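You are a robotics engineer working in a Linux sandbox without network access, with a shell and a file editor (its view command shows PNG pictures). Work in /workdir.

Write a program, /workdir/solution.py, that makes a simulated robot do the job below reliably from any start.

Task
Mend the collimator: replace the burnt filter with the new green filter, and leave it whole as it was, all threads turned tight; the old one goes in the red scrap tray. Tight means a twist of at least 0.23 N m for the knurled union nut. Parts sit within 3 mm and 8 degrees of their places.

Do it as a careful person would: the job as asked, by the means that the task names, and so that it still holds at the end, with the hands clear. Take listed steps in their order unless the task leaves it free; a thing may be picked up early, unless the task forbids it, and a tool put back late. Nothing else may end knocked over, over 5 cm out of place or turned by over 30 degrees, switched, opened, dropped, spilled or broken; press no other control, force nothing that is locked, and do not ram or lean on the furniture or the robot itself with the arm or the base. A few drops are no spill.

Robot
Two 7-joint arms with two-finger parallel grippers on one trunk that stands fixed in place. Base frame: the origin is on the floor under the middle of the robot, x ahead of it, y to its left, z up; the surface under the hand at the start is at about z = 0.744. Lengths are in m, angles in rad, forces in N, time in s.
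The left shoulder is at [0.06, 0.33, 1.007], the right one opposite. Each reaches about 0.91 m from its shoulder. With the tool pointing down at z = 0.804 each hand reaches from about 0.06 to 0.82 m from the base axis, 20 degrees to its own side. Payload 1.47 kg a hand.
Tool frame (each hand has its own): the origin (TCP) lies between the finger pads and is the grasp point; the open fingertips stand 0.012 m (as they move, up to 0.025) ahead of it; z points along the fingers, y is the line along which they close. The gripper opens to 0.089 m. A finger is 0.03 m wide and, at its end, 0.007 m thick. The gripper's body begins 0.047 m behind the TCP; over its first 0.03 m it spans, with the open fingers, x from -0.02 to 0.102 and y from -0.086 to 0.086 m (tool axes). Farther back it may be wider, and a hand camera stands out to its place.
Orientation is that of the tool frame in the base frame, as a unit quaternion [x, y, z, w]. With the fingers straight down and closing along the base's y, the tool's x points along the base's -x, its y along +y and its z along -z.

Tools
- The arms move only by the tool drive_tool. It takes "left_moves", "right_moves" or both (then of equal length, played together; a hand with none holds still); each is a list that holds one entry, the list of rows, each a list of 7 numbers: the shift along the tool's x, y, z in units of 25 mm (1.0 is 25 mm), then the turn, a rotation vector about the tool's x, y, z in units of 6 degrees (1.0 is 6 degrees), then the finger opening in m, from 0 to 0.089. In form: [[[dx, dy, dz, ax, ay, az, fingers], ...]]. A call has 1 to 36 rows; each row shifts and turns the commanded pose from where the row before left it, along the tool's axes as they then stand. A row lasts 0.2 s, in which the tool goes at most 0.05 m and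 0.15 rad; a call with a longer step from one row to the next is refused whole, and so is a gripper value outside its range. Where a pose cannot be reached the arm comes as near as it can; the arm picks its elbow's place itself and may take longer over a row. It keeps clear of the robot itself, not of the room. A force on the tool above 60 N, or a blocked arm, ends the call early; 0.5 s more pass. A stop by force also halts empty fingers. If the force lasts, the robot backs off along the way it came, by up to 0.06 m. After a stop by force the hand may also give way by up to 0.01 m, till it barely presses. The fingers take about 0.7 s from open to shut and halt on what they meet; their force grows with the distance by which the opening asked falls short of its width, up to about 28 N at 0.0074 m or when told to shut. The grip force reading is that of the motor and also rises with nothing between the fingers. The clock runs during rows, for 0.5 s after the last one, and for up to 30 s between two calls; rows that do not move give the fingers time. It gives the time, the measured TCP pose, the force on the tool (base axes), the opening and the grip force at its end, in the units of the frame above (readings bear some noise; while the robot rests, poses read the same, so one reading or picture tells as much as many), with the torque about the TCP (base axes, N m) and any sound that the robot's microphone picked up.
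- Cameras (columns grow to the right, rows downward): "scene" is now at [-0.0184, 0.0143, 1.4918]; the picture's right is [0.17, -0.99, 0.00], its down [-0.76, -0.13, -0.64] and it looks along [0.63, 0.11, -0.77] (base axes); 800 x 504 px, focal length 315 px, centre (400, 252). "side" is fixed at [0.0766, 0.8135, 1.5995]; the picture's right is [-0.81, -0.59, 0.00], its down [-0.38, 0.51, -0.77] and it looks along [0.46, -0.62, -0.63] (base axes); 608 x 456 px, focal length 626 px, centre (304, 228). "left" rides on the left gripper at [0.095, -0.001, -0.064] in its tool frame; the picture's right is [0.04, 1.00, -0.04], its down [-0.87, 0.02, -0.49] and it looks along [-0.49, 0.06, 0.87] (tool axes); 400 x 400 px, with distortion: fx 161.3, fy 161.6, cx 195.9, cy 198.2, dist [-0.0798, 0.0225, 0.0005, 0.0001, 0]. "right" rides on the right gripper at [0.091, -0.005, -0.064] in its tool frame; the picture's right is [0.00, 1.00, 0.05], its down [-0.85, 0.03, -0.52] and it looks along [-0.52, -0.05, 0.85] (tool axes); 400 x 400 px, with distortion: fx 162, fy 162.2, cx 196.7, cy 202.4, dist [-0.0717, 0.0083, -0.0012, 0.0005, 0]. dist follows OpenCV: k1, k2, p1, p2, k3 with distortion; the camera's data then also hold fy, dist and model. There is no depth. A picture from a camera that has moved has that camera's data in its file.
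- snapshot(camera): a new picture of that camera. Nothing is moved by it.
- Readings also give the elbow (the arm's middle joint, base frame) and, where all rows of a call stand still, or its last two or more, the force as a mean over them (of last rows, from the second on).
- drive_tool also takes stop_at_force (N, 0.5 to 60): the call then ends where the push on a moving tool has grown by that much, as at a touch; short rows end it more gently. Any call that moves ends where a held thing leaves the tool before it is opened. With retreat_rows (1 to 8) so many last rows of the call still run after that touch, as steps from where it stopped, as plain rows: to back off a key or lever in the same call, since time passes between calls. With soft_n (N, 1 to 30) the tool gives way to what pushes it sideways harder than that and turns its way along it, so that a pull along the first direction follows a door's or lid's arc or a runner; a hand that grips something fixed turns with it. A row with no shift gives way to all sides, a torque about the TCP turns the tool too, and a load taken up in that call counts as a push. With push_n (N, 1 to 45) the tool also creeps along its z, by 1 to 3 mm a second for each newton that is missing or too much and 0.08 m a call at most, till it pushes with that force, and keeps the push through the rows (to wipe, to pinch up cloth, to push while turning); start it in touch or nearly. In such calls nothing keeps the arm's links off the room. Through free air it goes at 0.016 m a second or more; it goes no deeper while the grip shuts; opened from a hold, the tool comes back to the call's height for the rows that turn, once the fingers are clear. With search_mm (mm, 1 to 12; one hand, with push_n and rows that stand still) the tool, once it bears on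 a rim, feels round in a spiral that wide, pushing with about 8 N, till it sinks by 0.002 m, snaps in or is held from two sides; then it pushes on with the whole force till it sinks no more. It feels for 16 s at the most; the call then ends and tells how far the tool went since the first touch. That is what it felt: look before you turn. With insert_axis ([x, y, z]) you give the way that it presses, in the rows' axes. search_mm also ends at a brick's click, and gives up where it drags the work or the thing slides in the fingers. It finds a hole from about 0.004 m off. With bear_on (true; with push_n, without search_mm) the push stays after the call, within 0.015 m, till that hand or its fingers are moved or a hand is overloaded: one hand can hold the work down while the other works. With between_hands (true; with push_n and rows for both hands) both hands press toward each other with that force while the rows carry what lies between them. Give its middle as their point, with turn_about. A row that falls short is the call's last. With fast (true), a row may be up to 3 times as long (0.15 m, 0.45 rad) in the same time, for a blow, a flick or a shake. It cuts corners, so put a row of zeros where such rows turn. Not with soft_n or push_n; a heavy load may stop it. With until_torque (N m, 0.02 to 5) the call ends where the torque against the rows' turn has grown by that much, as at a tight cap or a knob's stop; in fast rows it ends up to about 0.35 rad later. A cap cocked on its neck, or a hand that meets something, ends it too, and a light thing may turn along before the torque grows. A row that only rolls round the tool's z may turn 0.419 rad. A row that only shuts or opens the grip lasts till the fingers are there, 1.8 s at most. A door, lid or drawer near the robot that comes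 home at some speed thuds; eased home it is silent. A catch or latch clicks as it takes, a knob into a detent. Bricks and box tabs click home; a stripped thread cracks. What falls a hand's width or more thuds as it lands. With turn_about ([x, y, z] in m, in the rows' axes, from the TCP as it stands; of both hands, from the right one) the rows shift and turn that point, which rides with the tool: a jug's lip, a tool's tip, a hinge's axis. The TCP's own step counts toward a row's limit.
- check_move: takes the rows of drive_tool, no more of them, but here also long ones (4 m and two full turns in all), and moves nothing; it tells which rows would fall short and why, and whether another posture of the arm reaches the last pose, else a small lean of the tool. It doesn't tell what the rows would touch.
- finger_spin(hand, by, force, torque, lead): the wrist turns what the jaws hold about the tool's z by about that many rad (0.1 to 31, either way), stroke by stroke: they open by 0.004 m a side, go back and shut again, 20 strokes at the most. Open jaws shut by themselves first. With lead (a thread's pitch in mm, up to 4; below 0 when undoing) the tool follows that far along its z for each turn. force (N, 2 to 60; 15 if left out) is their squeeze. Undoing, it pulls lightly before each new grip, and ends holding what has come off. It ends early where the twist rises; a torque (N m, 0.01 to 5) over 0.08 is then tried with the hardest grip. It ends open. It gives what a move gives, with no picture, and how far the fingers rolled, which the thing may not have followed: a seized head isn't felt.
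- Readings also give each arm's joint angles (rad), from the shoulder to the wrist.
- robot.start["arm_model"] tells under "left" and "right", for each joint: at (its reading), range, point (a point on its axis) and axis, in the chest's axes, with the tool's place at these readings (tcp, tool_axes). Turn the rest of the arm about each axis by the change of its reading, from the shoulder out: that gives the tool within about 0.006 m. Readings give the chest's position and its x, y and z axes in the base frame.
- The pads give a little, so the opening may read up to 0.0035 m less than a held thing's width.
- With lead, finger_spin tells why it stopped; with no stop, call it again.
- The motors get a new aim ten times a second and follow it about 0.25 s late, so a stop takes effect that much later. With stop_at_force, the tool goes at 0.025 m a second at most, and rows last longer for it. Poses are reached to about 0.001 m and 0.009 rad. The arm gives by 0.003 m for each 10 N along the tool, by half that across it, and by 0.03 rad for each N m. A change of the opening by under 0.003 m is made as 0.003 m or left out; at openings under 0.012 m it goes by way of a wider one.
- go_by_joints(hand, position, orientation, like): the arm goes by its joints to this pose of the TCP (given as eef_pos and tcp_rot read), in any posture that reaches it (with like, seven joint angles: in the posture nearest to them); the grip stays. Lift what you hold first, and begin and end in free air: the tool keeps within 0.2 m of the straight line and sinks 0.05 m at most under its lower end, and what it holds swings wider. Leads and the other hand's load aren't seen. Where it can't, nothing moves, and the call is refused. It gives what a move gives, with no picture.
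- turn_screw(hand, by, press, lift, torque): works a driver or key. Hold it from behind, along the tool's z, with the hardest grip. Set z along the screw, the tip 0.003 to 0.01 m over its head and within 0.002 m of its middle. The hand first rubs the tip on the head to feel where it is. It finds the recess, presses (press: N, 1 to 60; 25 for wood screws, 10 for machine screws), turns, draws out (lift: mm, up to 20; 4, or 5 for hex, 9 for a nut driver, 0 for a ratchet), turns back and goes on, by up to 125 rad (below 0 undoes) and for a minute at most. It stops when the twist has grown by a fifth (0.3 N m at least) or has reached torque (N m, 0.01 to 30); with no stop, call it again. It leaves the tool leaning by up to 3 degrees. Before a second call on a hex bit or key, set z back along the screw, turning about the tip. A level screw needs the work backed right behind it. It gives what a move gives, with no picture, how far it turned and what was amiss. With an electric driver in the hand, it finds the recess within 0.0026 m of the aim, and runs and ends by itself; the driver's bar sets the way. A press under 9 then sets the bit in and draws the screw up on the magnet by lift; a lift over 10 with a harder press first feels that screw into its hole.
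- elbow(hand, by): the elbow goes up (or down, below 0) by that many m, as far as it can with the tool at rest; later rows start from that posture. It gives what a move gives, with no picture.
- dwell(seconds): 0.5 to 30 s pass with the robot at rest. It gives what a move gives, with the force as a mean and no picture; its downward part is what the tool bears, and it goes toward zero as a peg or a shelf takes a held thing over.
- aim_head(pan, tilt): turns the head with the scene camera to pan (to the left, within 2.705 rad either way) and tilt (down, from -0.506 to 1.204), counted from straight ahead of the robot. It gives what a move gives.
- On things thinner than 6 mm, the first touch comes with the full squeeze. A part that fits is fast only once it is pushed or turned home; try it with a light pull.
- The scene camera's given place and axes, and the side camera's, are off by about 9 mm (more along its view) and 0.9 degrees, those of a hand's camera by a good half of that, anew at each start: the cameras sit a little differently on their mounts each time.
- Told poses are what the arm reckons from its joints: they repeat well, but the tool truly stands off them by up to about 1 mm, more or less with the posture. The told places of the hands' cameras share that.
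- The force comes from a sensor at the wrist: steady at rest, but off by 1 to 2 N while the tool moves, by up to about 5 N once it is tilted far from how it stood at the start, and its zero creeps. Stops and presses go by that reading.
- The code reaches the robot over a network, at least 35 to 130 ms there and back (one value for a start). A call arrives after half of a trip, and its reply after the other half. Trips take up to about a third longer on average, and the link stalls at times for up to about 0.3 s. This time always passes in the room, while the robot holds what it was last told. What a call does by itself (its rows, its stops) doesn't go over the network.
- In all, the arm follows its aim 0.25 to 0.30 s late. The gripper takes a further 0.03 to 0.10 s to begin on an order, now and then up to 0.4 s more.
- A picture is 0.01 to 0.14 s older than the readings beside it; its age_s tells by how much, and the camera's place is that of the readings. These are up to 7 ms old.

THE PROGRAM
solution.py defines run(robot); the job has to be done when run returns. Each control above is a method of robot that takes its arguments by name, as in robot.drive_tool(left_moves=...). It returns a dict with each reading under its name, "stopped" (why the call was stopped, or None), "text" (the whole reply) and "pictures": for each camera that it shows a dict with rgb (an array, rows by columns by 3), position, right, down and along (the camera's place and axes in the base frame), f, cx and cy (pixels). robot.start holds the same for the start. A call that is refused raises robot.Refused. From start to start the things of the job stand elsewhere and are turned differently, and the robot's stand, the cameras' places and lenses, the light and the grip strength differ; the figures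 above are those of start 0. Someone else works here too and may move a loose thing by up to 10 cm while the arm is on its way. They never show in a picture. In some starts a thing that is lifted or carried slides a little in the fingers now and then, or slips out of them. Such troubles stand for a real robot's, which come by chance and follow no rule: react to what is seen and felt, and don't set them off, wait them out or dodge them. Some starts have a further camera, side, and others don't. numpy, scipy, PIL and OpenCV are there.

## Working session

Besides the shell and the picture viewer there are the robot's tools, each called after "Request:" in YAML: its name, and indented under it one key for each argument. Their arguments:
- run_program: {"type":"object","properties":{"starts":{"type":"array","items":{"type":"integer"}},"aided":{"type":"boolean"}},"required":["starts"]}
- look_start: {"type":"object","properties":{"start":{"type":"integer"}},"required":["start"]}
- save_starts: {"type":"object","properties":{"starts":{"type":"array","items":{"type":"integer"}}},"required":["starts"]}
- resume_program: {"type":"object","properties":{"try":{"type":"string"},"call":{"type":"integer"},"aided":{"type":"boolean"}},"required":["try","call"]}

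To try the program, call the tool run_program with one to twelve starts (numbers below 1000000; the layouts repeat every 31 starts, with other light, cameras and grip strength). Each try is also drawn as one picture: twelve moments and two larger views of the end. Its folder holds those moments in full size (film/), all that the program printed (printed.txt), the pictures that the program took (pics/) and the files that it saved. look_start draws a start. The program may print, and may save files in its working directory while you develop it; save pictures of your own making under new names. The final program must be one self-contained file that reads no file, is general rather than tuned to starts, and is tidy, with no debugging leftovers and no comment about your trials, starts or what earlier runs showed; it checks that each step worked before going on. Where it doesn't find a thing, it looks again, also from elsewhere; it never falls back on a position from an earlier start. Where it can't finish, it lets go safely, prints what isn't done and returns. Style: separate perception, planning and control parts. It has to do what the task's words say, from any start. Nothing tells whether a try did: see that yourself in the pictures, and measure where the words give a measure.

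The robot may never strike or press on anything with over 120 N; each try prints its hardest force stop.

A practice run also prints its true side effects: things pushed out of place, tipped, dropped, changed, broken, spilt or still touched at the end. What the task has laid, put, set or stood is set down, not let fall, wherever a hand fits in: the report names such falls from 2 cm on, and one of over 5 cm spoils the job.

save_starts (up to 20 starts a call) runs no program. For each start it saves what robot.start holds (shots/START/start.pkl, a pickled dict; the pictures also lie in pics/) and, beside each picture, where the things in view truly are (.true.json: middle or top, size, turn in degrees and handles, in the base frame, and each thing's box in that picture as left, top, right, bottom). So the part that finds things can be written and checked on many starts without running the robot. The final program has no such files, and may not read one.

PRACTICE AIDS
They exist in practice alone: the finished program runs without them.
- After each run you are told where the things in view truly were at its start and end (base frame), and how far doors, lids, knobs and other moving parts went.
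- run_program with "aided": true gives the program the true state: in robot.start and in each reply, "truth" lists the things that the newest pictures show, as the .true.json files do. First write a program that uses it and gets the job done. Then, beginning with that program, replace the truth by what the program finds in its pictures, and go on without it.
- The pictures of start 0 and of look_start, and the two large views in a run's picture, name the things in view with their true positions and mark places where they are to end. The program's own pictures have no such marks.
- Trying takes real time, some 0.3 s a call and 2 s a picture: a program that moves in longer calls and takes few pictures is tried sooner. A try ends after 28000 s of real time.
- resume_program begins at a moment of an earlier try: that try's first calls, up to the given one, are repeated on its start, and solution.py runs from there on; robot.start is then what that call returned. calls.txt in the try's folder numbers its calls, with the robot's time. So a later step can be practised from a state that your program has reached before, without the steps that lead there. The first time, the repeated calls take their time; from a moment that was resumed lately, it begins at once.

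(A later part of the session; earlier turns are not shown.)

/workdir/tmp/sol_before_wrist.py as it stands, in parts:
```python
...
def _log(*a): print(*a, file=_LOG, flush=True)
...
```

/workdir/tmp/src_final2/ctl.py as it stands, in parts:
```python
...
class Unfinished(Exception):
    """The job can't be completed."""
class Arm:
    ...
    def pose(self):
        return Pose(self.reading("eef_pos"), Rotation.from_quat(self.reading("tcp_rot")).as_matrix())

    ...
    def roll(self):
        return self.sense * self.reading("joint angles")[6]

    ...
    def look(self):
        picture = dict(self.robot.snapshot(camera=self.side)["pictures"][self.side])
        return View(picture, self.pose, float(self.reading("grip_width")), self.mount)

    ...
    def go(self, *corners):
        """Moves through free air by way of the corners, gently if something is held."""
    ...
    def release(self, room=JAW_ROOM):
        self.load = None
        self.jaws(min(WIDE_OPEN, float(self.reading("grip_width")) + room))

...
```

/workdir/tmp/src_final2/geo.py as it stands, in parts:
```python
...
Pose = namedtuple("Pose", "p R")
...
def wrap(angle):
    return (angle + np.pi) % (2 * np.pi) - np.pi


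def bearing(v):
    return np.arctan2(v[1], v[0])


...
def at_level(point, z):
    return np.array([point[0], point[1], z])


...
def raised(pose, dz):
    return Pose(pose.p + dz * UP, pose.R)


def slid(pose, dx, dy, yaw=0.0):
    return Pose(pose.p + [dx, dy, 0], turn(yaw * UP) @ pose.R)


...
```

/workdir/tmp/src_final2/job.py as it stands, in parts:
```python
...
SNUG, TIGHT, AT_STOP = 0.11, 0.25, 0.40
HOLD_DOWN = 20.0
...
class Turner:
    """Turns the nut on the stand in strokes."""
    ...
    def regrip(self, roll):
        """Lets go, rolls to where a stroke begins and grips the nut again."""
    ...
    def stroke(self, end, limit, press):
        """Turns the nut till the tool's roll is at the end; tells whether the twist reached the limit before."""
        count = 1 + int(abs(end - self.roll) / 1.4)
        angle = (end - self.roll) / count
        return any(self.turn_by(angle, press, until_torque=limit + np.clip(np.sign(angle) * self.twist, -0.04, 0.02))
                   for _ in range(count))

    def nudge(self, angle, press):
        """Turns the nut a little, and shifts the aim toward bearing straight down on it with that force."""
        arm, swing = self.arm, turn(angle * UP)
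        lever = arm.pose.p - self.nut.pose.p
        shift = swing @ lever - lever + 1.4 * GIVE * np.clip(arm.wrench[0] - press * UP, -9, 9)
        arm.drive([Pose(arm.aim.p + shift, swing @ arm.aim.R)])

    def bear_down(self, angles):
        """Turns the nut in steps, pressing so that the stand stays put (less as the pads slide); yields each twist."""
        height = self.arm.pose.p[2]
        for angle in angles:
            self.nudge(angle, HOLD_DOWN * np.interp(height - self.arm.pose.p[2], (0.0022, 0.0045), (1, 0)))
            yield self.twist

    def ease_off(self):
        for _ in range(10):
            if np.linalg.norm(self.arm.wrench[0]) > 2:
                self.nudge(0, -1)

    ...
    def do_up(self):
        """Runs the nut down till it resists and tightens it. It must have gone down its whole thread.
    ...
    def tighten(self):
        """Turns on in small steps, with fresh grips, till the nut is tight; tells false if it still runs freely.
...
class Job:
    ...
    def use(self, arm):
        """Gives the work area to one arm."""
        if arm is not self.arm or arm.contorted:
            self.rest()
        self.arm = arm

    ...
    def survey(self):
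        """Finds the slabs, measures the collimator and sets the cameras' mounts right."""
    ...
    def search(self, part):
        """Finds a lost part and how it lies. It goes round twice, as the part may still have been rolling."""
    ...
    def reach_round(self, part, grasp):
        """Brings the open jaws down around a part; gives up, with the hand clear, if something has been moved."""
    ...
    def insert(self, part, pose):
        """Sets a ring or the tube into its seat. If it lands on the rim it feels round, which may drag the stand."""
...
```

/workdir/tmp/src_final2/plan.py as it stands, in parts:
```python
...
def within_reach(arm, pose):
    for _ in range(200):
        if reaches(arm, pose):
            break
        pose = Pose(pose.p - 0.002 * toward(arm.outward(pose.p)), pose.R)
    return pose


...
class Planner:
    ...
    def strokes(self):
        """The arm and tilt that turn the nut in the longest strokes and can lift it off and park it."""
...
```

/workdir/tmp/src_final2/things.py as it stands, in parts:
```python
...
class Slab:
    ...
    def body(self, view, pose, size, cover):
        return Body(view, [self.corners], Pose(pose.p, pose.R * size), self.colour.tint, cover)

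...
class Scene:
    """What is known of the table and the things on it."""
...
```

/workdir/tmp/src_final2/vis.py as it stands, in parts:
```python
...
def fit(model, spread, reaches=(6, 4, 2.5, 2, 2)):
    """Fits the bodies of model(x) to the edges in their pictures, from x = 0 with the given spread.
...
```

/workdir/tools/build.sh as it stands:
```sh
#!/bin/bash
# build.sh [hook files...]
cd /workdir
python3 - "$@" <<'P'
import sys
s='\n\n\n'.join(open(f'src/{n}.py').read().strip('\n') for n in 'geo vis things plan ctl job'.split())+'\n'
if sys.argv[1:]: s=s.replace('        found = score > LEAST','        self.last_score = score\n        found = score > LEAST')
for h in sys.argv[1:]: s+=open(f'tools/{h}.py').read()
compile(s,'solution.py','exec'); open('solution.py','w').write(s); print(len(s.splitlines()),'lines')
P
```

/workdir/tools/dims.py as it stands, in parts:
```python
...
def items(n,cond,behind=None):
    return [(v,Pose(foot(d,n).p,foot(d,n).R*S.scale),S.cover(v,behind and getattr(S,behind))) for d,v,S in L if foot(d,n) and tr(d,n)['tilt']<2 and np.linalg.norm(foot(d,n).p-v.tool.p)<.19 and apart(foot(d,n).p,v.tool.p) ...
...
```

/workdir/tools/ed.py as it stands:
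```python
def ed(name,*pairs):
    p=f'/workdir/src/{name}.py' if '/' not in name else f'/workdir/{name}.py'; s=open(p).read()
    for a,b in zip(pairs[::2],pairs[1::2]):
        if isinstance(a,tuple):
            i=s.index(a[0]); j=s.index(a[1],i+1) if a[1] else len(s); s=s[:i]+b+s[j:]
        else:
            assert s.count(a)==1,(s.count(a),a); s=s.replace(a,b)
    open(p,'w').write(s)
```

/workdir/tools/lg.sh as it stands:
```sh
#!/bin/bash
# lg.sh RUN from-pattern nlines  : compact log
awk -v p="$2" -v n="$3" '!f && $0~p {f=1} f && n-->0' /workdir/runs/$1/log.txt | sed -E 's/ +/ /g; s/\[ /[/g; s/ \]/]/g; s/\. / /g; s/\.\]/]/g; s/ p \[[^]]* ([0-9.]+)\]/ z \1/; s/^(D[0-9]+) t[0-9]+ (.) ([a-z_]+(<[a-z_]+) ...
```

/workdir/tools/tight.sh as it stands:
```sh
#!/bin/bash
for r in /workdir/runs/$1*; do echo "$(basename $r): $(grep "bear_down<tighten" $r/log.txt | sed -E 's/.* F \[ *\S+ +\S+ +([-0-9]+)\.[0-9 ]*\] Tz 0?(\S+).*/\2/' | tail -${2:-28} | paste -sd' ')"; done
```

```bash
cd /workdir && tools/build.sh && md5sum solution.py && tools/lg.sh 037_start241 "> undo" 150 150 | cut -d'q' -f1 | sed -E 's/ e \[[^]]*\] er \[[^]]*\]//' | awk '/slipped/{n++} n<1 || k++<3'
```

```text
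1867 lines
2e1d298dac9cbeae3c4e6e01c3ae7938  solution.py
> undo 
D43 r regrip<undo n4 z 825.3 roll -2.42 F [0.2 0.6 -0.1] Tz 0.00 w 62.1 
D44 r jaws<grip n1 z 825.4 roll -2.42 F [0.2 0 -0.4] Tz 0.00 w 43.5 
D45 r nudge<bear_down n1 z 825.4 roll -2.42 F [-3.2 -1.6 6] Tz 0.00 w 43.5 
D46 r nudge<bear_down n1 z 825.5 roll -2.41 F [-2.7 -1.2 9.3] Tz -0.02 w 43.5 
D47 r nudge<bear_down n1 z 825.2 roll -2.41 F [-3.5 -1.3 14.3] Tz -0.03 w 43.5 
D48 r nudge<bear_down n1 z 824 roll -2.41 F [-1.9 -0.8 14.8] Tz 0.00 w 43.5 
D49 r nudge<bear_down n1 z 820.8 roll -2.33 F [-0.9 0.6 13.6] Tz -0.10 w 43.2 
D50 r nudge<bear_down n1 z 820.4 roll -2.27 F [2.6 1 7.4] Tz -0.23 w 43.2 
D51 r nudge<bear_down n1 z 820.2 roll -2.20 F [2.3 1.2 4] Tz -0.19 w 43.2 
D52 r nudge<bear_down n1 z 820.3 roll -2.12 F [1.6 0.4 2.5] Tz -0.22 w 42.9 
D53 r nudge<bear_down n1 z 820.3 roll -2.05 F [-1.3 -0.2 2.4] Tz -0.18 w 42.9 
D54 r nudge<bear_down n1 z 820.3 roll -1.98 F [0.3 1.2 0.1] Tz -0.10 w 42.9 
D55 r nudge<bear_down n1 z 820.5 roll -1.90 F [-0.9 0.3 0.4] Tz -0.10 w 42.9 
D56 r nudge<bear_down n1 z 820.5 roll -1.83 F [-0.9 0.1 -0.1] Tz -0.05 w 42.9 
D57 r turn_by<stroke n9 z 820.8 roll -0.78 F [0.3 0.3 0] Tz 0.00 w 42.9 
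D58 r turn_by<stroke n9 z 820.9 roll 0.26 F [0.2 -0.3 0.2] Tz 0.00 w 42.9 
D59 r turn_by<stroke n9 z 821 roll 1.30 F [0.3 -0.4 0.1] Tz 0.00 w 42.9 
D60 r turn_by<stroke n9 z 821.3 roll 2.34 F [-0.1 -0.3 0.3] Tz 0.00 w 42.9 
D61 r feel<lifts_off n6 z 821.6 roll 2.34 F [-1.1 -0.8 0.3] Tz 0.01 w 42.9 
D62 r jaws<release n1 z 821.5 roll 2.34 F [0.4 0.2 -0.1] Tz -0.01 w 56.3 
D63 r regrip<undo n14 z 826.8 roll -2.43 F [0.2 -0.3 -0.3] Tz -0.01 w 56.3 
D64 r jaws<grip n1 z 826.3 roll -2.43 F [-0.2 -0.2 -0.1] Tz -0.01 w 43.2 
D65 r turn_by<stroke n11 z 826.6 roll -1.24 F [-0.8 -0.5 -0.1] Tz -0.01 w 43.2 
D66 r turn_by<stroke n11 z 826.9 roll -0.05 F [-1.7 -1.9 0] Tz -0.04 w 43.2 
D67 r turn_by<stroke n11 z 827.2 roll 1.14 F [1.1 -1 0.2] Tz 0.00 w 43.2 
D68 r turn_by<stroke n11 z 827.6 roll 2.33 F [2.3 1.7 -0.2] Tz -0.03 w 43.2 
D69 r feel<lifts_off n6 z 827.6 roll 2.34 F [-0.2 -0.2 0.1] Tz 0.01 w 43.2 
D70 r jaws<release n1 z 827.4 roll 2.34 F [0.3 0.1 -0.1] Tz -0.01 w 57.7 
D71 r regrip<undo n14 z 827.3 roll -2.44 F [0 -0.3 -0.3] Tz -0.01 w 57.7 
D72 r jaws<grip n1 z 828.1 roll -2.44 F [-1.3 1.9 0.2] Tz -0.02 w 43.2 
D73 r turn_by<stroke n11 z 828.3 roll -1.24 F [-2.1 0 -0.3] Tz 0.00 w 43.2 
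D74 r turn_by<stroke n11 z 828.6 roll -0.05 F [-0.9 -2.1 -0.3] Tz -0.04 w 43.2 
D75 r turn_by<stroke n11 z 829 roll 1.14 F [1 -0.7 -0.3] Tz 0.01 w 43.2 
D76 r turn_by<stroke n11 z 829.1 roll 2.34 F [0.5 -0.2 0.3] Tz 0.00 w 43.2 
D77 r feel<lifts_off n6 z 829.1 roll 2.34 F [-0.4 -0.7 -0.6] Tz 0.01 w 43.2 
D78 r jaws<release n1 z 829.3 roll 2.34 F [0.3 -0.3 0] Tz -0.01 w 56.8 
D79 r regrip<undo n14 z 829.5 roll -2.44 F [0.2 -0.3 0.2] Tz -0.01 w 56.8 
D80 r jaws<grip n1 z 829.2 roll -2.44 F [0.5 0 -0.2] Tz -0.01 w 43.2 
D81 r turn_by<stroke n11 z 829.4 roll -1.25 F [0.2 -0.1 -0.3] Tz 0.01 w 43.2 
D82 r turn_by<stroke n11 z 829.6 roll -0.06 F [0.5 -0.2 0.2] Tz 0.00 w 43.2 
D83 r turn_by<stroke n11 z 829.9 roll 1.14 F [0.4 -0.4 0] Tz 0.01 w 43.2 
D84 r turn_by<stroke n11 z 830 roll 2.33 F [-0.2 -0.2 -0.1] Tz 0.00 w 43.2 
D85 r feel<lifts_off n6 z 830 roll 2.33 F [-0.9 -0.8 -0.8] Tz 0.00 w 43.2 
D86 r jaws<release n1 z 830.2 roll 2.33 F [0.1 -0.3 -0.5] Tz -0.01 w 57.7 
D87 r regrip<undo n13 z 829.9 roll -2.44 F [0.1 0.1 -0.8] Tz 0.00 w 57.7 
D88 r jaws<grip n1 z 830.1 roll -2.44 F [0.4 -0.1 -0.3] Tz -0.01 w 43.5 
D89 r turn_by<stroke n11 z 830.6 roll -1.25 F [0.2 -0.4 0.1] Tz 0.01 w 43.5 
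D90 r turn_by<stroke n11 z 830.7 roll -0.06 F [0.3 -0.3 -0.3] Tz -0.02 w 43.5 
D91 r turn_by<stroke n11 z 830.8 roll 1.14 F [0.4 -0.9 -0.2] Tz 0.00 w 43.5 
D92 r turn_by<stroke n11 z 831.4 roll 2.33 F [0.6 -0.5 -1] Tz 0.00 w 43.5 
D93 r feel<lifts_off n6 z 838.5 roll 2.34 F [0.6 -0.3 -0.9] Tz 0.00 w 43.5 
V16 call94 lift<unscrew
 S follow union nut True share 0.74 moved [0.2 0.1 0] err [-0.1 -0.1 -0.5] lean 0/0
D95 r feel<lift n18 z 925 roll 2.38 F [0.3 -0.4 -0.8] Tz 0.00 w 43.5 
> deliver union nut / board / service board
D96 r go<travel n25 z 884.1 roll -0.08 F [0.6 -0.4 0.2] Tz -0.01 w 0.0 
! deliver: Mishap('the union nut slipped out')
> back_off 
D97 r jaws<release n1 z 883.9 roll -0.07 F [0.5 -0.4 -0.1] Tz 0.00 w 18.0 
```

```bash
cd /workdir && tools/lg.sh 037_start244 "> undo" 62 150 | cut -d'q' -f1 | sed -E 's/ e \[[^]]*\] er \[[^]]*\]//'; tools/tight.sh 037_start244
```

```text
> undo 
D41 l regrip<undo n5 z 814.5 roll -0.97 tilt 0.17 F [0 0 -0.1] Tz 0.00 w 62.8 
D42 l jaws<grip n1 z 814.5 roll -0.97 tilt 0.17 F [-0.1 -0.2 0] Tz -0.01 w 43.9 
D43 l nudge<bear_down n1 z 814.5 roll -0.97 tilt 0.17 F [-2.1 0.9 4] Tz -0.01 w 43.9 
D44 l nudge<bear_down n1 z 814.4 roll -0.97 tilt 0.17 F [-4.7 2.3 9.2] Tz -0.02 w 43.9 
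D45 l nudge<bear_down n1 z 814.4 roll -0.95 tilt 0.17 F [-4.1 2 13.1] Tz -0.04 w 43.9 
D46 l nudge<bear_down n1 z 814.4 roll -0.95 tilt 0.17 F [-3 0.9 16.1] Tz -0.05 w 43.9 
D47 l nudge<bear_down n1 z 814.3 roll -0.88 tilt 0.18 F [-1.6 0.8 16] Tz -0.21 w 43.9 
D48 l nudge<bear_down n1 z 814.3 roll -0.79 tilt 0.18 F [-4 2.1 19.3] Tz -0.22 w 43.9 
D49 l nudge<bear_down n1 z 814.4 roll -0.70 tilt 0.18 F [-1.3 1 18.4] Tz -0.17 w 43.9 
D50 l nudge<bear_down n1 z 814.4 roll -0.62 tilt 0.18 F [-1.3 1.1 18.6] Tz -0.11 w 43.9 
D51 l nudge<bear_down n1 z 814.4 roll -0.54 tilt 0.18 F [-2.1 1.8 19.5] Tz -0.08 w 43.9 
D52 l nudge<bear_down n1 z 814.3 roll -0.45 tilt 0.19 F [-0.9 -0.2 18.7] Tz -0.05 w 43.9 
D53 l nudge<ease_off n1 z 814.3 roll -0.45 tilt 0.19 F [1.6 -1.5 14.6] Tz -0.05 w 43.9 
D54 l nudge<ease_off n1 z 814.3 roll -0.45 tilt 0.19 F [4.1 -1.8 9.8] Tz -0.04 w 43.9 
D55 l nudge<ease_off n1 z 814.4 roll -0.45 tilt 0.19 F [4.2 -2.2 5.2] Tz -0.01 w 43.9 
D56 l nudge<ease_off n1 z 814.4 roll -0.45 tilt 0.18 F [2.5 -1.9 3.6] Tz 0.02 w 43.9 
D57 l nudge<ease_off n1 z 814.4 roll -0.45 tilt 0.18 F [3 -1.6 1.3] Tz -0.03 w 43.9 
D58 l nudge<ease_off n1 z 814.4 roll -0.44 tilt 0.18 F [1.7 -0.6 1.3] Tz 0.00 w 43.9 
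D59 l nudge<ease_off n1 z 814.4 roll -0.44 tilt 0.18 F [2.5 -0.6 1.8] Tz 0.01 w 43.9 
D60 l nudge<ease_off n1 z 814.4 roll -0.45 tilt 0.17 F [0.9 0.1 -2.4] Tz 0.02 w 43.9 
D61 l nudge<ease_off n1 z 814.4 roll -0.45 tilt 0.17 F [-1 1 -0.3] Tz 0.02 w 43.9 
D62 l turn_by<stroke n7 z 814.3 roll 0.45 tilt 0.17 F [2.3 -0.7 -0.3] Tz 0.02 w 43.9 
D63 l turn_by<stroke n7 z 814.4 roll 1.26 tilt 0.17 F [4.1 -1.4 -0.1] Tz -0.03 w 43.9 
D64 l feel<lifts_off n6 z 814.4 roll 1.26 tilt 0.17 F [-0.3 0.1 -0.1] Tz 0.02 w 43.9 
D65 l jaws<release n1 z 813.5 roll 1.26 tilt 0.17 F [0 -0.2 -0.2] Tz 0.00 w 57.6 
D66 l regrip<undo n9 z 815.2 roll -0.99 tilt 0.17 F [0 -0.2 0] Tz -0.01 w 57.6 
D67 l jaws<grip n1 z 815 roll -0.98 tilt 0.17 F [0 -0.3 0] Tz -0.02 w 44.4 
D68 l turn_by<stroke n9 z 814.8 roll 0.19 tilt 0.17 F [0.2 0 0] Tz 0.00 w 44.4 
D69 l turn_by<stroke n9 z 815.2 roll 1.25 tilt 0.17 F [-0.3 0.4 -0.2] Tz 0.01 w 44.4 
D70 l feel<lifts_off n6 z 815.2 roll 1.25 tilt 0.17 F [-0.3 0 -0.2] Tz 0.02 w 44.4 
D71 l jaws<release n1 z 815.5 roll 1.25 tilt 0.17 F [0.1 -0.1 -0.1] Tz 0.00 w 58.0 
D72 l regrip<undo n9 z 816.3 roll -0.99 tilt 0.18 F [-0.1 0 -0.3] Tz 0.00 w 58.0 
D73 l jaws<grip n1 z 816.8 roll -0.99 tilt 0.17 F [0.7 -2.6 -0.2] Tz 0.01 w 44.4 
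D74 l turn_by<stroke n9 z 816.9 roll 0.17 tilt 0.17 F [0.2 0 -2.7] Tz 0.02 w 44.4 
D75 l turn_by<stroke n9 z 817 roll 1.25 tilt 0.17 F [-0.7 0.4 -0.1] Tz -0.02 w 44.4 
D76 l feel<lifts_off n6 z 817 roll 1.25 tilt 0.17 F [-0.7 0.1 -1.6] Tz 0.02 w 44.4 
D77 l jaws<release n1 z 817.2 roll 1.25 tilt 0.17 F [0.1 -0.3 -0.1] Tz 0.00 w 58.0 
D78 l regrip<undo n9 z 816.7 roll -0.99 tilt 0.17 F [-0.2 0.1 -0.2] Tz 0.00 w 58.0 
D79 l jaws<grip n1 z 816.8 roll -0.99 tilt 0.17 F [0 0.1 -0.2] Tz 0.00 w 44.9 
D80 l turn_by<stroke n9 z 817 roll 0.16 tilt 0.17 F [-0.1 -0.2 -0.3] Tz 0.02 w 44.9 
D81 l turn_by<stroke n9 z 817 roll 1.24 tilt 0.17 F [0 -0.8 -2.7] Tz 0.01 w 44.9 
D82 l feel<lifts_off n6 z 817 roll 1.24 tilt 0.16 F [-2 0.1 -0.2] Tz 0.02 w 44.9 
D83 l jaws<release n1 z 815.8 roll 1.24 tilt 0.16 F [0.1 -0.1 -0.2] Tz -0.01 w 58.8 
D84 l regrip<undo n9 z 817.2 roll -1.00 tilt 0.17 F [-0.1 0 -0.2] Tz 0.00 w 58.8 
D85 l jaws<grip n1 z 817.4 roll -1.00 tilt 0.17 F [-0.1 -2.6 1.7] Tz 0.01 w 44.9 
D86 l turn_by<stroke n9 z 817.5 roll 0.15 tilt 0.17 F [-3 -1.4 0.7] Tz -0.03 w 44.9 
D87 l turn_by<stroke n9 z 817.7 roll 1.23 tilt 0.17 F [-2 0.4 0.1] Tz 0.01 w 44.9 
D88 l feel<lifts_off n6 z 817.7 roll 1.23 tilt 0.17 F [-1.6 0.4 -1.8] Tz -0.01 w 44.9 
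D89 l jaws<release n1 z 817.9 roll 1.23 tilt 0.17 F [0.2 -0.2 -0.2] Tz 0.00 w 58.8 
D90 l regrip<undo n9 z 817.7 roll -1.00 tilt 0.17 F [-0.2 0 0.1] Tz 0.00 w 58.8 
D91 l jaws<grip n1 z 818.3 roll -1.01 tilt 0.17 F [-3.6 -0.1 0.3] Tz 0.01 w 44.9 
D92 l turn_by<stroke n9 z 818.3 roll 0.14 tilt 0.17 F [0.2 -2.7 -2.8] Tz -0.01 w 44.9 
D93 l turn_by<stroke n9 z 818.7 roll 1.23 tilt 0.17 F [-3.2 1.1 -0.1] Tz -0.03 w 44.9 
D94 l feel<lifts_off n6 z 818.7 roll 1.23 tilt 0.17 F [-2.3 0.2 -0.2] Tz 0.00 w 44.9 
D95 l jaws<release n1 z 818.8 roll 1.23 tilt 0.17 F [0 -0.1 0] Tz 0.00 w 59.2 
D96 l regrip<undo n9 z 818 roll -1.01 tilt 0.17 F [-0.6 -0.1 -0.2] Tz 0.00 w 59.2 
D97 l jaws<grip n1 z 818.3 roll -1.01 tilt 0.17 F [-4.2 1.7 1] Tz 0.02 w 44.9 
D98 l turn_by<stroke n9 z 818.6 roll 0.12 tilt 0.17 F [0.1 -0.2 -0.1] Tz 0.01 w 44.9 
D99 l turn_by<stroke n9 z 818.7 roll 1.22 tilt 0.17 F [-0.6 -0.3 -0.3] Tz 0.01 w 44.9 
D100 l feel<lifts_off n6 z 818.7 roll 1.22 tilt 0.17 F [-1.3 0 -0.2] Tz 0.02 w 44.9 
D101 l jaws<release n1 z 818.8 roll 1.22 tilt 0.17 F [0.1 -0.2 -0.2] Tz 0.01 w 59.2 
037_start244: -0.16 -0.16 .11 .16 .19 .19 .21 .23 .23 .22 .22 .33 .46
```

```bash
cd /workdir && sed -n '/^def fit/,$p' src/vis.py && python3 - <<'P'
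import sys; sys.path.insert(0,'tools')
from ed import ed
ed('things',
'''        self.nut_rise = 0.0
        self.bare_table''','''        self.nut_rise = 0.0
        self.first_heading = None  # of the stand
        self.bare_table''',
'''        self.tray.pose = Pose(at_level(self.tray.pose.p, self.table), self.tray.pose.R)
''','''        self.tray.pose = Pose(at_level(self.tray.pose.p, self.table), self.tray.pose.R)
        self.first_heading = bearing(self.plate.pose.R[:, 0])
''',
'''    def follow(self, part, views,''','''    def stand_turn(self, view):
        """Sees how far the stand has turned on the spot since it was measured."""
        plate, cover = self.plate, self.cover(view)

        def fitted(yaw):
            guess = slid(plate.pose, 0, 0, yaw)
            x, share = fit(lambda x: [plate.body(view, slid(guess, *x), plate.size, cover)], [0.002, 0.002, 0.05])
            return share, slid(guess, *x).R

        share, R = max(map(fitted, np.linspace(0, np.pi, 24, endpoint=False)), key=lambda entry: entry[0])
        if share > 0.6:
            plate.pose = Pose(plate.pose.p, R)
        return wrap(2 * (bearing(plate.pose.R[:, 0]) - self.first_heading)) / 2

    def follow(self, part, views,''')
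ed('job',
'''HOLD_DOWN = 20.0
''','''HOLD_DOWN, HOLD_UP = 20.0, -12.0
MOST_STAND_TURN = 0.3
''',
('    def bear_down(self, angles):','    def ease_off'),
'''    def bear_on(self, angles, press=HOLD_DOWN):
        """Turns the nut in steps, pressing or pulling (less as the hand gives way); yields each twist."""
        height = self.arm.pose.p[2]
        for angle in angles:
            self.nudge(angle, press * np.interp(abs(height - self.arm.pose.p[2]), (0.0022, 0.0045), (1, 0)))
            yield self.twist

''',
'''    def loosen(self):
        """Turns the nut back in small steps; tells whether it then runs freely."""
        free = any(count > 5 and twist > -0.07 for count, twist in enumerate(self.bear_down([0] * 4 + [0.08] * 11)))
''','''    def square_up(self):
        """If the stand has turned along with the stiff nut, takes its weight and turns it back; tells if it had."""
        plate, angle = self.scene.plate, -self.scene.stand_turn(self.arm.look())
        if abs(angle) < MOST_STAND_TURN:
            return False
        angle, count = np.clip(angle, -2 * self.span, 2 * self.span), 1 + int(abs(angle) / 0.08)
        self.regrip(-angle / 2)
        list(self.bear_on([0] * 3 + [angle / count] * count, HOLD_UP))
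        self.ease_off()
        plate.pose = slid(plate.pose, 0, 0, angle)
        return True

    def loosen(self):
        """Turns the nut back in small steps, holding the stand down by it; tells whether it then runs freely."""
        free = any(count > 5 and twist > -0.07 for count, twist in enumerate(self.bear_on([0] * 4 + [0.08] * 11)))
''',
'''            if stiff and not self.loosen():
                continue
''','''            if stiff and not self.loosen():
                self.square_up()
                continue
''',
('''        It is tight at its stop, or when''','''        raise Unfinished("something slips'''),
'''        It is tight at its stop, or when it has borne the full twist over many steps while the pads or the stand slip.
        If the stand has to be turned back, the nut is tried again afterwards.
        """
        twists = []
        for attempt in range(5):
            spent = self.roll < 0.6 - self.span
            if attempt or spent:
                self.regrip(self.span if spent else self.roll)
            for count, twist in enumerate(self.bear_on([0] * 2 + [-0.03] * 14)):
                twists.append(twist)
                tight = twist > AT_STOP or twist > TIGHT and sum(borne > TIGHT for borne in twists) >= 8 - attempt
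                if tight or count > 5 and max(twists[-4:]) < 0.07:
                    break
            self.ease_off()
            if max(twists[-4:]) < SNUG:
                return False
            if not self.square_up() and tight:
                return True
''')
P
cat > tools/exp_sq.py <<'P'


_st0 = Scene.stand_turn
def _st(self, view):
    _S['shares'] = []; t = time.process_time(); r = _st0(self, view); sh = np.array(_S['shares']); k = sh.argmax()
    T = {n: [v for kk, v in _S['T'].items() if n in kk] for n in ('stand', 'union nut')}
    y = [T[n][0]['yaw'] for n in T] if all(T.values()) else [0, 0]
    _log('  TURN %.1f deg share %.2f other %.2f cpu %.1f true yaw %s nut-stand %.1f' % (np.degrees(r), sh[k], np.roll(sh, -k)[9:16].max(), time.process_time() - t, y[0], (y[1] - y[0]) % 360)); return r
Scene.stand_turn = _st
P
cat > tools/exp_sq2.py <<'P'


def _mend(self):
    self.survey(); sc = self.scene; strokes = self.planner.strokes(); self.use(strokes.arm)
    t = Turner(self.planner, self.arm, strokes.tilt)
    while not self.reach_round(sc.nut, t.pose(0)): pass
    t.regrip(0); t.do_up()
    for off in (0.6, -0.6):
        _log('OFFSET', off); sc.first_heading += off
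        t.regrip(t.roll); _log('RESULT', t.tighten())
    self.arm.release(); self.arm.go(within_reach(self.arm, raised(self.arm.aim, 0.09)))
Job.mend = _mend
P
sed -i 's/bear_down<tighten/bear_[a-z]*<tighten/' tools/tight.sh
tools/build.sh hook exp_sq exp_sq2
```

```text
def fit(model, spread, reaches=(6, 4, 2.5, 2, 2)):
    """Fits the bodies of model(x) to the edges in their pictures, from x = 0 with the given spread.

    Gives x and the share of the outlines that lies on edges.
    """
    spread = np.asarray(spread, float)
    x = np.zeros(len(spread))

    def misses(x):
        return np.concatenate([((body.view.project(placed(points, body.pose)) - pixels) * normals).sum(1)
                               for body, (points, pixels, normals, _) in zip(model(x * spread), edges)])

    for reach in reaches:
        edges = [match_edges(body, reach) for body in model(x * spread)]
        counts = np.concatenate([edge[3] for edge in edges])
        miss = misses(x)
        slope = np.column_stack([(misses(x + 0.01 * d) - miss) / 0.01 for d in np.eye(len(x))])
        step = np.zeros(len(x))
        for width in np.geomspace(reach, reach / 3, 4):
            weight = counts / (1 + ((miss + slope @ step) / width) ** 2) ** 2
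            step = -np.linalg.solve(slope.T * weight @ slope + np.eye(len(x)), slope.T * weight @ miss + x)
        x = x + step
    return x * spread, (counts / (1 + misses(x) ** 4)).sum() / max(len(counts), 24)


@lru_cache(16)
def edge_maps(view, tint):
    """For each of the directions, how clearly each pixel is at an edge with that outward normal, from 0 to 1."""
    down, right = np.gradient(cv2.GaussianBlur(view.rgb, (0, 0), 1.2), axis=(0, 1))
    maps = []
    for x, y, _ in map(toward, DIRECTIONS):
        across, along = x * right + y * down, y * right - x * down
        fall = np.linalg.norm(across, axis=2) - np.linalg.norm(along, axis=2) if tint is None \
            else -across @ tint - np.abs(along @ tint)
        maps.append(cv2.blur(cv2.dilate(np.float32(fall / 3 - 0.2).clip(0, 1), None), (3, 3)))
    return np.pad(maps, ((0, 0), (0, 1), (0, 1)))


def scan(bodies, shifts):
    """The share of the bodies' outlines that lies near edges, for each of many shifts."""
    hits = []
    for body in bodies:
        points, _, normals = (column[::3] for column in outline(body))
        maps = edge_maps(body.view, body.tint)
        pixels = body.view.project(placed(points, body.pose) + shifts[:, None]).round().astype(int)
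        columns, rows = np.moveaxis(pixels.clip(-1, body.view.rgb.shape[1::-1]), -1, 0)
        hits.append(maps[np.round(bearing(normals.T) / DIRECTIONS[1]).astype(int), rows, columns])
    return np.hstack(hits).sum(1) / max(8, sum(hit.shape[1] for hit in hits))


def patches(plan, tint, sharpening=0.0):
    """Patches of a plan that stand out in a tint, at many thresholds: (middle, sides, yaw, fill, colour).

    The longer side comes first, and the yaw is its direction. Sharpening parts patches that a shadow joins.
    """
    level = cv2.GaussianBlur(plan @ tint / (plan.sum(2) + 60), (0, 0), 0.8)
    level = np.nan_to_num(level - np.nanmedian(level)).clip(0)
    level -= sharpening * cv2.GaussianBlur(level, (0, 0), 6)
    for cut in np.geomspace(0.02, 0.9, 28) * level.max():
        mask = np.uint8(level > cut)
        for contour in cv2.findContours(mask, cv2.RETR_LIST, cv2.CHAIN_APPROX_NONE)[0]:
            middle, sides, angle = cv2.minAreaRect(contour)
            if 0.008 < min(sides) * CELL and max(sides) * CELL < 0.24:
                left, top, width, height = cv2.boundingRect(contour)
                crop = np.s_[top:top + height, left:left + width]
                inside = cv2.fillPoly(np.zeros_like(mask[crop]), [contour - (left, top)], 1) & mask[crop]
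                yield (PLAN[0, 0] + np.array(middle) * CELL, (np.sort(sides)[::-1] + 1) * CELL,
                       np.radians(angle + 90 * (sides[0] < sides[1])),
                       cv2.contourArea(cv2.convexHull(contour)) / np.prod(sides), plan[crop][inside > 0].mean(0))
1980 lines
```

Request:
run_program:
  starts: [241,244,205,237]
  aided: true

```text
start 241: the program ran to its end; ended at 157 s after 146 calls; force stops 0; side effects: none; picture: runs/038_start241/film.png
truly, at the start (base frame, m): collimator service stand middle [0.622, -0.045, 0.763], turned -135.0 degrees; green filter middle [0.641, 0.133, 0.758], turned 96.0 degrees; brass collimator tube middle [0.622, -0.045, 0.832], turned -135.0 degrees; knurled union nut middle [0.622, -0.045, 0.797], turned -135.0 degrees; red scrap tray top [0.589, -0.22, 0.748], turned 115.0 degrees; red scrap tray middle [0.589, -0.22, 0.758], turned -65.0 degrees; lint-free cloth middle [0.664, -0.552, 0.854], its own corners [[0.761, -0.612, 0.854], [0.725, -0.459, 0.855], [0.571, -0.493, 0.856], [0.607, -0.646, 0.855]], 100% lying open; alumina grit tub middle [0.382, -0.477, 0.833], turned 14.0 degrees; service board middle [0.631, 0.145, 0.747], turned -98.0 degrees; conical flask middle [0.55, 0.412, 0.816], turned -111.0 degrees; crystallising dish middle [0.396, -0.068, 0.76], turned -124.0 degrees; sponge middle [0.857, -0.546, 0.87]
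truly, at the end (base frame, m): collimator service stand middle [0.622, -0.044, 0.763], turned -120.0 degrees; green filter middle [0.641, 0.133, 0.758], turned 96.0 degrees; brass collimator tube middle [0.622, -0.045, 0.832], turned -120.0 degrees; knurled union nut middle [0.622, -0.044, 0.797], turned -120.0 degrees; red scrap tray top [0.589, -0.22, 0.748], turned 115.0 degrees; alumina grit tub middle [0.382, -0.477, 0.833], turned 14.0 degrees; conical flask middle [0.55, 0.412, 0.816], turned -111.0 degrees; lint-free cloth middle [0.664, -0.552, 0.854], its own corners [[0.761, -0.612, 0.854], [0.725, -0.459, 0.855], [0.571, -0.493, 0.856], [0.607, -0.646, 0.855]], 100% lying open

start 244: the program ran to its end; ended at 295 s after 306 calls; force stops 0; side effects: none; picture: runs/038_start244/film.png
truly, at the start (base frame, m): collimator service stand middle [0.705, 0.019, 0.751], turned -65.0 degrees; green filter middle [0.647, 0.168, 0.747], turned 103.0 degrees; brass collimator tube middle [0.705, 0.019, 0.823], turned -65.0 degrees; knurled union nut middle [0.705, 0.019, 0.786], turned -65.0 degrees; red scrap tray top [0.664, -0.218, 0.735], turned 99.0 degrees; crystallising dish middle [0.455, -0.109, 0.747], turned -105.0 degrees; bench cleaner spray middle [0.46, -0.404, 0.866], turned -16.0 degrees; lab beaker middle [0.433, 0.38, 0.779], turned 12.0 degrees; service board middle [0.607, 0.178, 0.735], turned -88.0 degrees; long-stemmed green ball middle [0.562, -0.06, 0.784], turned 20.0 degrees; red scrap tray middle [0.664, -0.218, 0.745], turned -81.0 degrees
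truly, at the end (base frame, m): collimator service stand middle [0.708, 0.023, 0.751], turned -59.0 degrees; green filter middle [0.647, 0.168, 0.747], turned 103.0 degrees; brass collimator tube middle [0.708, 0.023, 0.823], turned -59.0 degrees; knurled union nut middle [0.708, 0.023, 0.786], turned -59.0 degrees; red scrap tray top [0.664, -0.218, 0.735], turned 99.0 degrees; bench cleaner spray middle [0.46, -0.404, 0.866], turned -16.0 degrees; lab beaker middle [0.433, 0.38, 0.779], turned 12.0 degrees

start 205: the program ran to its end; ended at 215 s after 190 calls; force stops 0; side effects: none; picture: runs/038_start205/film.png
truly, at the start (base frame, m): collimator service stand middle [0.724, 0.068, 0.754], turned -92.0 degrees; green filter middle [0.521, 0.166, 0.75], turned -109.0 degrees; brass collimator tube middle [0.724, 0.068, 0.822], turned -92.0 degrees; knurled union nut middle [0.724, 0.068, 0.787], turned -92.0 degrees; red scrap tray top [0.584, -0.126, 0.738], turned 106.0 degrees; service board middle [0.569, 0.229, 0.738], turned -83.0 degrees; crystallising dish middle [0.474, 0.036, 0.749], turned -86.0 degrees; reagent jar middle [0.436, -0.363, 0.789], turned 49.0 degrees; red scrap tray middle [0.584, -0.126, 0.748], turned -74.0 degrees
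truly, at the end (base frame, m): collimator service stand middle [0.725, 0.067, 0.754], turned -96.0 degrees; green filter middle [0.521, 0.166, 0.75], turned -109.0 degrees; brass collimator tube middle [0.726, 0.066, 0.822], turned -96.0 degrees; knurled union nut middle [0.725, 0.067, 0.787], turned -96.0 degrees; red scrap tray top [0.584, -0.126, 0.738], turned 106.0 degrees; reagent jar middle [0.436, -0.363, 0.789], turned 49.0 degrees; lint-free cloth middle [0.654, -0.475, 0.845], its own corners [[0.749, -0.539, 0.845], [0.719, -0.385, 0.846], [0.564, -0.412, 0.847], [0.594, -0.567, 0.846]], 100% lying open; service board middle [0.569, 0.229, 0.738], turned -83.0 degrees

start 237: the program ran to its end; ended at 211 s after 194 calls; force stops 0; side effects: none; picture: runs/038_start237/film.png
truly, at the start (base frame, m): collimator service stand middle [0.608, -0.139, 0.771], turned -75.0 degrees; green filter middle [0.536, 0.0, 0.766], turned 59.0 degrees; brass collimator tube middle [0.608, -0.139, 0.846], turned -75.0 degrees; knurled union nut middle [0.608, -0.139, 0.807], turned -75.0 degrees; red scrap tray top [0.588, -0.33, 0.754], turned 87.0 degrees; crystallising dish middle [0.442, -0.19, 0.764], turned -148.0 degrees; red scrap tray middle [0.588, -0.33, 0.765], turned -93.0 degrees; service board middle [0.551, 0.043, 0.754], turned -60.0 degrees; lint-free cloth middle [0.628, -0.647, 0.86], its own corners [[0.721, -0.714, 0.86], [0.695, -0.559, 0.861], [0.54, -0.582, 0.862], [0.566, -0.737, 0.861]], 100% lying open; collimator leaflet middle [0.851, -0.192, 0.882], turned -102.0 degrees
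truly, at the end (base frame, m): collimator service stand middle [0.61, -0.139, 0.771], turned -72.0 degrees; green filter middle [0.536, 0.0, 0.766], turned 59.0 degrees; brass collimator tube middle [0.61, -0.139, 0.846], turned -72.0 degrees; knurled union nut middle [0.61, -0.139, 0.807], turned -69.0 degrees; red scrap tray top [0.588, -0.33, 0.754], turned 87.0 degrees; crystallising dish middle [0.442, -0.19, 0.764], turned -148.0 degrees; red scrap tray middle [0.588, -0.33, 0.765], turned -93.0 degrees; lint-free cloth middle [0.628, -0.647, 0.86], its own corners [[0.721, -0.714, 0.86], [0.695, -0.559, 0.861], [0.54, -0.582, 0.862], [0.566, -0.737, 0.861]], 100% lying open
```

```bash
cd /workdir && cat > tools/sqlog.py <<'P'
import glob,re,sys,numpy as np
for f in sorted(sum([glob.glob(f'/workdir/runs/{p}*/log.txt') for p in sys.argv[1:]],[])):
    print('==',f.split('/')[-2]); seq=[]; kind=None; z0=0
    def flush():
        global seq
        if seq: print('  %-9s'%kind,' '.join('%d/%d'%(round(F),round(100*T)) for z,F,T in seq),'dz %.1f'%(seq[-1][0]-z0))
        seq=[]
    for l in open(f):
        if l.startswith('D'):
            m=re.search(r' p \[(.*?)\].*roll (\S+) tilt (\S+) F \[(.*?)\] Tz (\S+)',l); z=float(m[1].split()[2]); k=re.search(r'bear_on<(\w+)',l)
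            if k: kind=k[1]; seq.append((z,float(m[4].split()[2]),float(m[5])))
            else: flush(); z0=z
        elif re.match(r'\s*(TURN|OFFSET|RESULT|!|Trace)',l): flush(); print(' ',l.strip()[:150])
P
python3 tools/sqlog.py 038
```

```text
== 038_start205
  tighten   5/-14 9/-5 11/22 16/21 15/34 17/28 16/21 15/35 13/31 12/32 12/31 11/29 dz -3.5
  TURN -11.9 deg share 0.99 other 0.75 cpu 0.2 true yaw -104.0 nut-stand 0.0
  OFFSET 0.6
  tighten   5/-2 10/-3 12/28 16/22 16/17 16/21 17/22 17/22 12/18 9/17 8/24 7/22 8/25 8/25 7/23 7/22 dz -3.7
  TURN -57.5 deg share 0.99 other 0.74 cpu 0.2 true yaw -115.0 nut-stand 0.0
  square_up -7/-2 -12/-4 -13/-3 -13/-5 -13/-5 -12/-5 -12/-6 -12/-3 -12/-4 -12/-3 -12/-7 -12/-2 -13/-3 -12/-4 -12/-5 -12/-2 dz 0.5
  tighten   5/-2 8/1 12/17 14/27 16/24 dz -1.0
  TURN -2.8 deg share 0.99 other 0.75 cpu 0.2 true yaw -60.0 nut-stand 0.0
  RESULT True
  OFFSET -0.6
  tighten   6/-1 10/-2 12/21 14/21 15/17 17/16 17/14 14/17 12/21 10/25 9/25 8/24 7/26 8/27 8/23 6/23 dz -3.7
  TURN 18.5 deg share 0.99 other 0.75 cpu 0.2 true yaw -73.0 nut-stand 0.0
  square_up -7/-3 -12/-2 -13/-1 -12/0 -13/0 -12/0 -12/-1 -13/-3 dz 0.2
  tighten   5/-2 9/-3 11/22 16/17 16/17 16/16 17/12 15/16 14/27 14/29 dz -3.2
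  TURN -3.9 deg share 0.99 other 0.74 cpu 0.2 true yaw -96.0 nut-stand 0.0
  RESULT True
== 038_start237
  tighten   7/-25 11/-23 16/21 17/16 16/15 11/28 9/32 8/32 7/28 6/13 4/14 4/34 2/62 dz -4.4
  TURN 0.0 deg share 0.96 other 0.31 cpu 0.2 true yaw -75.0 nut-stand 0.0
  OFFSET 0.6
  tighten   7/1 12/10 16/39 15/44 dz -1.7
  TURN -34.3 deg share 0.97 other 0.36 cpu 0.2 true yaw -75.0 nut-stand 0.0
  square_up -5/1 -10/1 -10/1 -14/-31 -16/-22 -12/-26 -11/-21 -14/-14 -12/-9 -12/-5 -11/-2 dz 0.2
  tighten   7/0 13/1 16/4 16/4 20/6 19/8 18/10 20/12 19/14 21/17 18/19 21/20 20/23 20/24 18/27 21/28 dz 0.0
  TURN -32.4 deg share 0.98 other 0.31 cpu 0.2 true yaw -73.0 nut-stand 9.0
  square_up -5/0 -9/-2 -11/-2 -13/-24 -14/-14 -14/-14 -13/-9 -12/-6 -12/-3 -13/0 -11/-4 dz 0.7
  tighten   7/-2 11/0 16/4 16/4 16/3 14/4 14/4 dz -3.0
  RESULT False
  OFFSET -0.6
  tighten   7/2 12/3 15/4 16/1 17/9 15/11 15/12 14/16 14/17 14/18 14/22 11/23 14/25 12/28 13/29 10/31 dz -3.4
  TURN 2.9 deg share 0.96 other 0.50 cpu 0.2 true yaw -72.0 nut-stand 7.0
  tighten   7/2 12/4 14/20 16/19 15/17 10/31 10/32 8/32 dz -3.8
  TURN 2.9 deg share 0.97 other 0.44 cpu 0.2 true yaw -72.0 nut-stand 3.0
  RESULT True
== 038_start241
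  tighten   6/-16 10/-10 14/22 18/20 18/38 19/43 dz -0.1
  TURN -8.5 deg share 0.95 other 0.45 cpu 0.2 true yaw -144.0 nut-stand 0.0
  OFFSET 0.6
  tighten   6/1 11/1 15/21 16/38 17/40 19/40 19/41 dz -0.4
  TURN -51.4 deg share 0.92 other 0.41 cpu 0.2 true yaw -152.0 nut-stand 0.0
  square_up -6/1 -13/-2 -14/1 -13/0 -12/0 -12/-5 -11/-4 -13/-1 -11/-1 -12/-3 -12/-4 -11/-7 -12/-3 -11/-4 -12/0 dz 0.6
  tighten   6/0 11/0 14/25 15/18 14/18 14/17 11/23 8/17 5/23 5/24 4/23 4/24 3/15 3/20 2/16 0/13 dz -4.5
  TURN -9.2 deg share 0.97 other 0.54 cpu 0.2 true yaw -110.0 nut-stand 0.0
  tighten   6/-1 10/-1 14/23 17/32 18/38 dz -0.7
  TURN -12.3 deg share 0.97 other 0.55 cpu 0.2 true yaw -113.0 nut-stand 0.0
  RESULT True
  OFFSET -0.6
  tighten   6/-1 11/-3 14/32 17/34 18/36 19/41 dz -0.2
  TURN 15.5 deg share 0.98 other 0.55 cpu 0.2 true yaw -120.0 nut-stand 0.0
  RESULT True
== 038_start244
  tighten   4/-9 7/-9 11/25 14/25 16/33 16/28 17/26 18/26 15/28 14/28 12/22 12/46 dz -3.3
  TURN -0.3 deg share 0.97 other 0.74 cpu 0.2 true yaw -65.0 nut-stand 359.0
  OFFSET 0.6
  tighten   5/5 9/2 12/62 dz -0.1
  TURN -34.7 deg share 0.96 other 0.73 cpu 0.2 true yaw -65.0 nut-stand 359.0
  square_up -6/5 -9/3 -13/6 -17/-8 -15/-12 -13/-17 -14/-13 -12/-8 -14/-5 -13/0 -13/3 dz 0.1
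  tighten   4/2 7/1 12/9 14/13 15/14 18/15 17/14 18/15 19/17 18/20 18/20 18/21 19/22 18/25 20/26 19/25 dz -0.3
  TURN -28.2 deg share 0.94 other 0.76 cpu 0.2 true yaw -59.0 nut-stand 4.0
  square_up -5/1 -7/2 -10/6 -14/-13 -16/-10 -15/-11 -14/-9 -14/-7 -14/2 -14/0 dz 0.2
  tighten   4/5 8/6 11/12 15/16 15/12 17/16 16/17 17/18 18/20 17/24 18/22 18/24 18/27 18/26 18/28 19/27 dz -2.2
  TURN -22.0 deg share 0.89 other 0.75 cpu 0.2 true yaw -53.0 nut-stand 2.0
  square_up -5/24 -9/24 -10/25 -11/-13 -13/-13 -16/-7 -16/-8 -15/-6 dz 0.3
  tighten   4/14 9/4 12/13 14/20 16/20 17/20 18/21 17/23 18/24 18/26 19/27 19/25 18/24 19/28 18/33 dz -2.5
  TURN -18.2 deg share 0.91 other 0.75 cpu 0.2 true yaw -49.0 nut-stand 0.0
  square_up -4/0 -8/2 -8/5 -11/-17 -11/-14 -18/-2 -16/-6 dz 0.2
  tighten   4/-5 7/-1 11/22 15/23 15/23 16/26 17/26 17/25 18/22 18/26 17/35 dz -2.2
  TURN -13.7 deg share 0.92 other 0.75 cpu 0.2 true yaw -45.0 nut-stand 0.0
  RESULT True
  OFFSET -0.6
  tighten   5/-5 8/27 11/43 14/41 14/40 16/30 16/38 15/35 15/38 12/30 11/35 9/65 dz -3.6
  TURN 20.7 deg share 0.93 other 0.74 cpu 0.2 true yaw -45.0 nut-stand 0.0
  square_up -4/-5 -8/4 -9/3 -12/23 -17/5 -16/15 -15/15 -13/32 dz 1.0
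  tighten   4/-4 9/-4 12/57 dz -0.2
  TURN 6.3 deg share 0.92 other 0.73 cpu 0.2 true yaw -59.0 nut-stand 0.0
  RESULT True
```

```bash
cd /workdir && python3 - <<'P'
import sys; sys.path.insert(0,'tools')
from ed import ed
ed('job',
'SNUG, TIGHT, AT_STOP = 0.11, 0.25, 0.40','SNUG, STIFF, TIGHT, AT_STOP = 0.11, 0.16, 0.25, 0.40',
'self.stroke(self.span, 0.16, -2.0)','self.stroke(self.span, STIFF, -2.0)',
('    def square_up(self):','    def loosen'),
'''    def square_up(self):
        """If the stand has turned along with the nut, takes most of its weight and turns it back by the nut.

        Tells false if it resists so much that the nut may have come loose instead.
        """
        plate = self.scene.plate
        for _ in range(3):
            angle = np.clip(-self.scene.stand_turn(self.arm.look()), -2 * self.span, 2 * self.span)
            if abs(angle) < MOST_STAND_TURN:
                break
            self.regrip(-angle / 2)
            count = 1 + int(abs(angle) / 0.04)
            follows = all(twist > -STIFF for twist in self.bear_on([0] * 3 + [angle / count] * count, HOLD_UP))
            self.ease_off()
            if not follows:
                return False
            plate.pose = slid(plate.pose, 0, 0, angle)
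        return True

''',
'''        If the stand has to be turned back, the nut is tried again afterwards.
''','',
'            if not self.square_up() and tight:','            if self.square_up() and tight:')
P
sed -i 's/for off in (0.6, -0.6):/for off in (-0.7, 0.5):/' tools/exp_sq2.py
tools/build.sh hook exp_sq exp_sq2
```

```text
1986 lines
```

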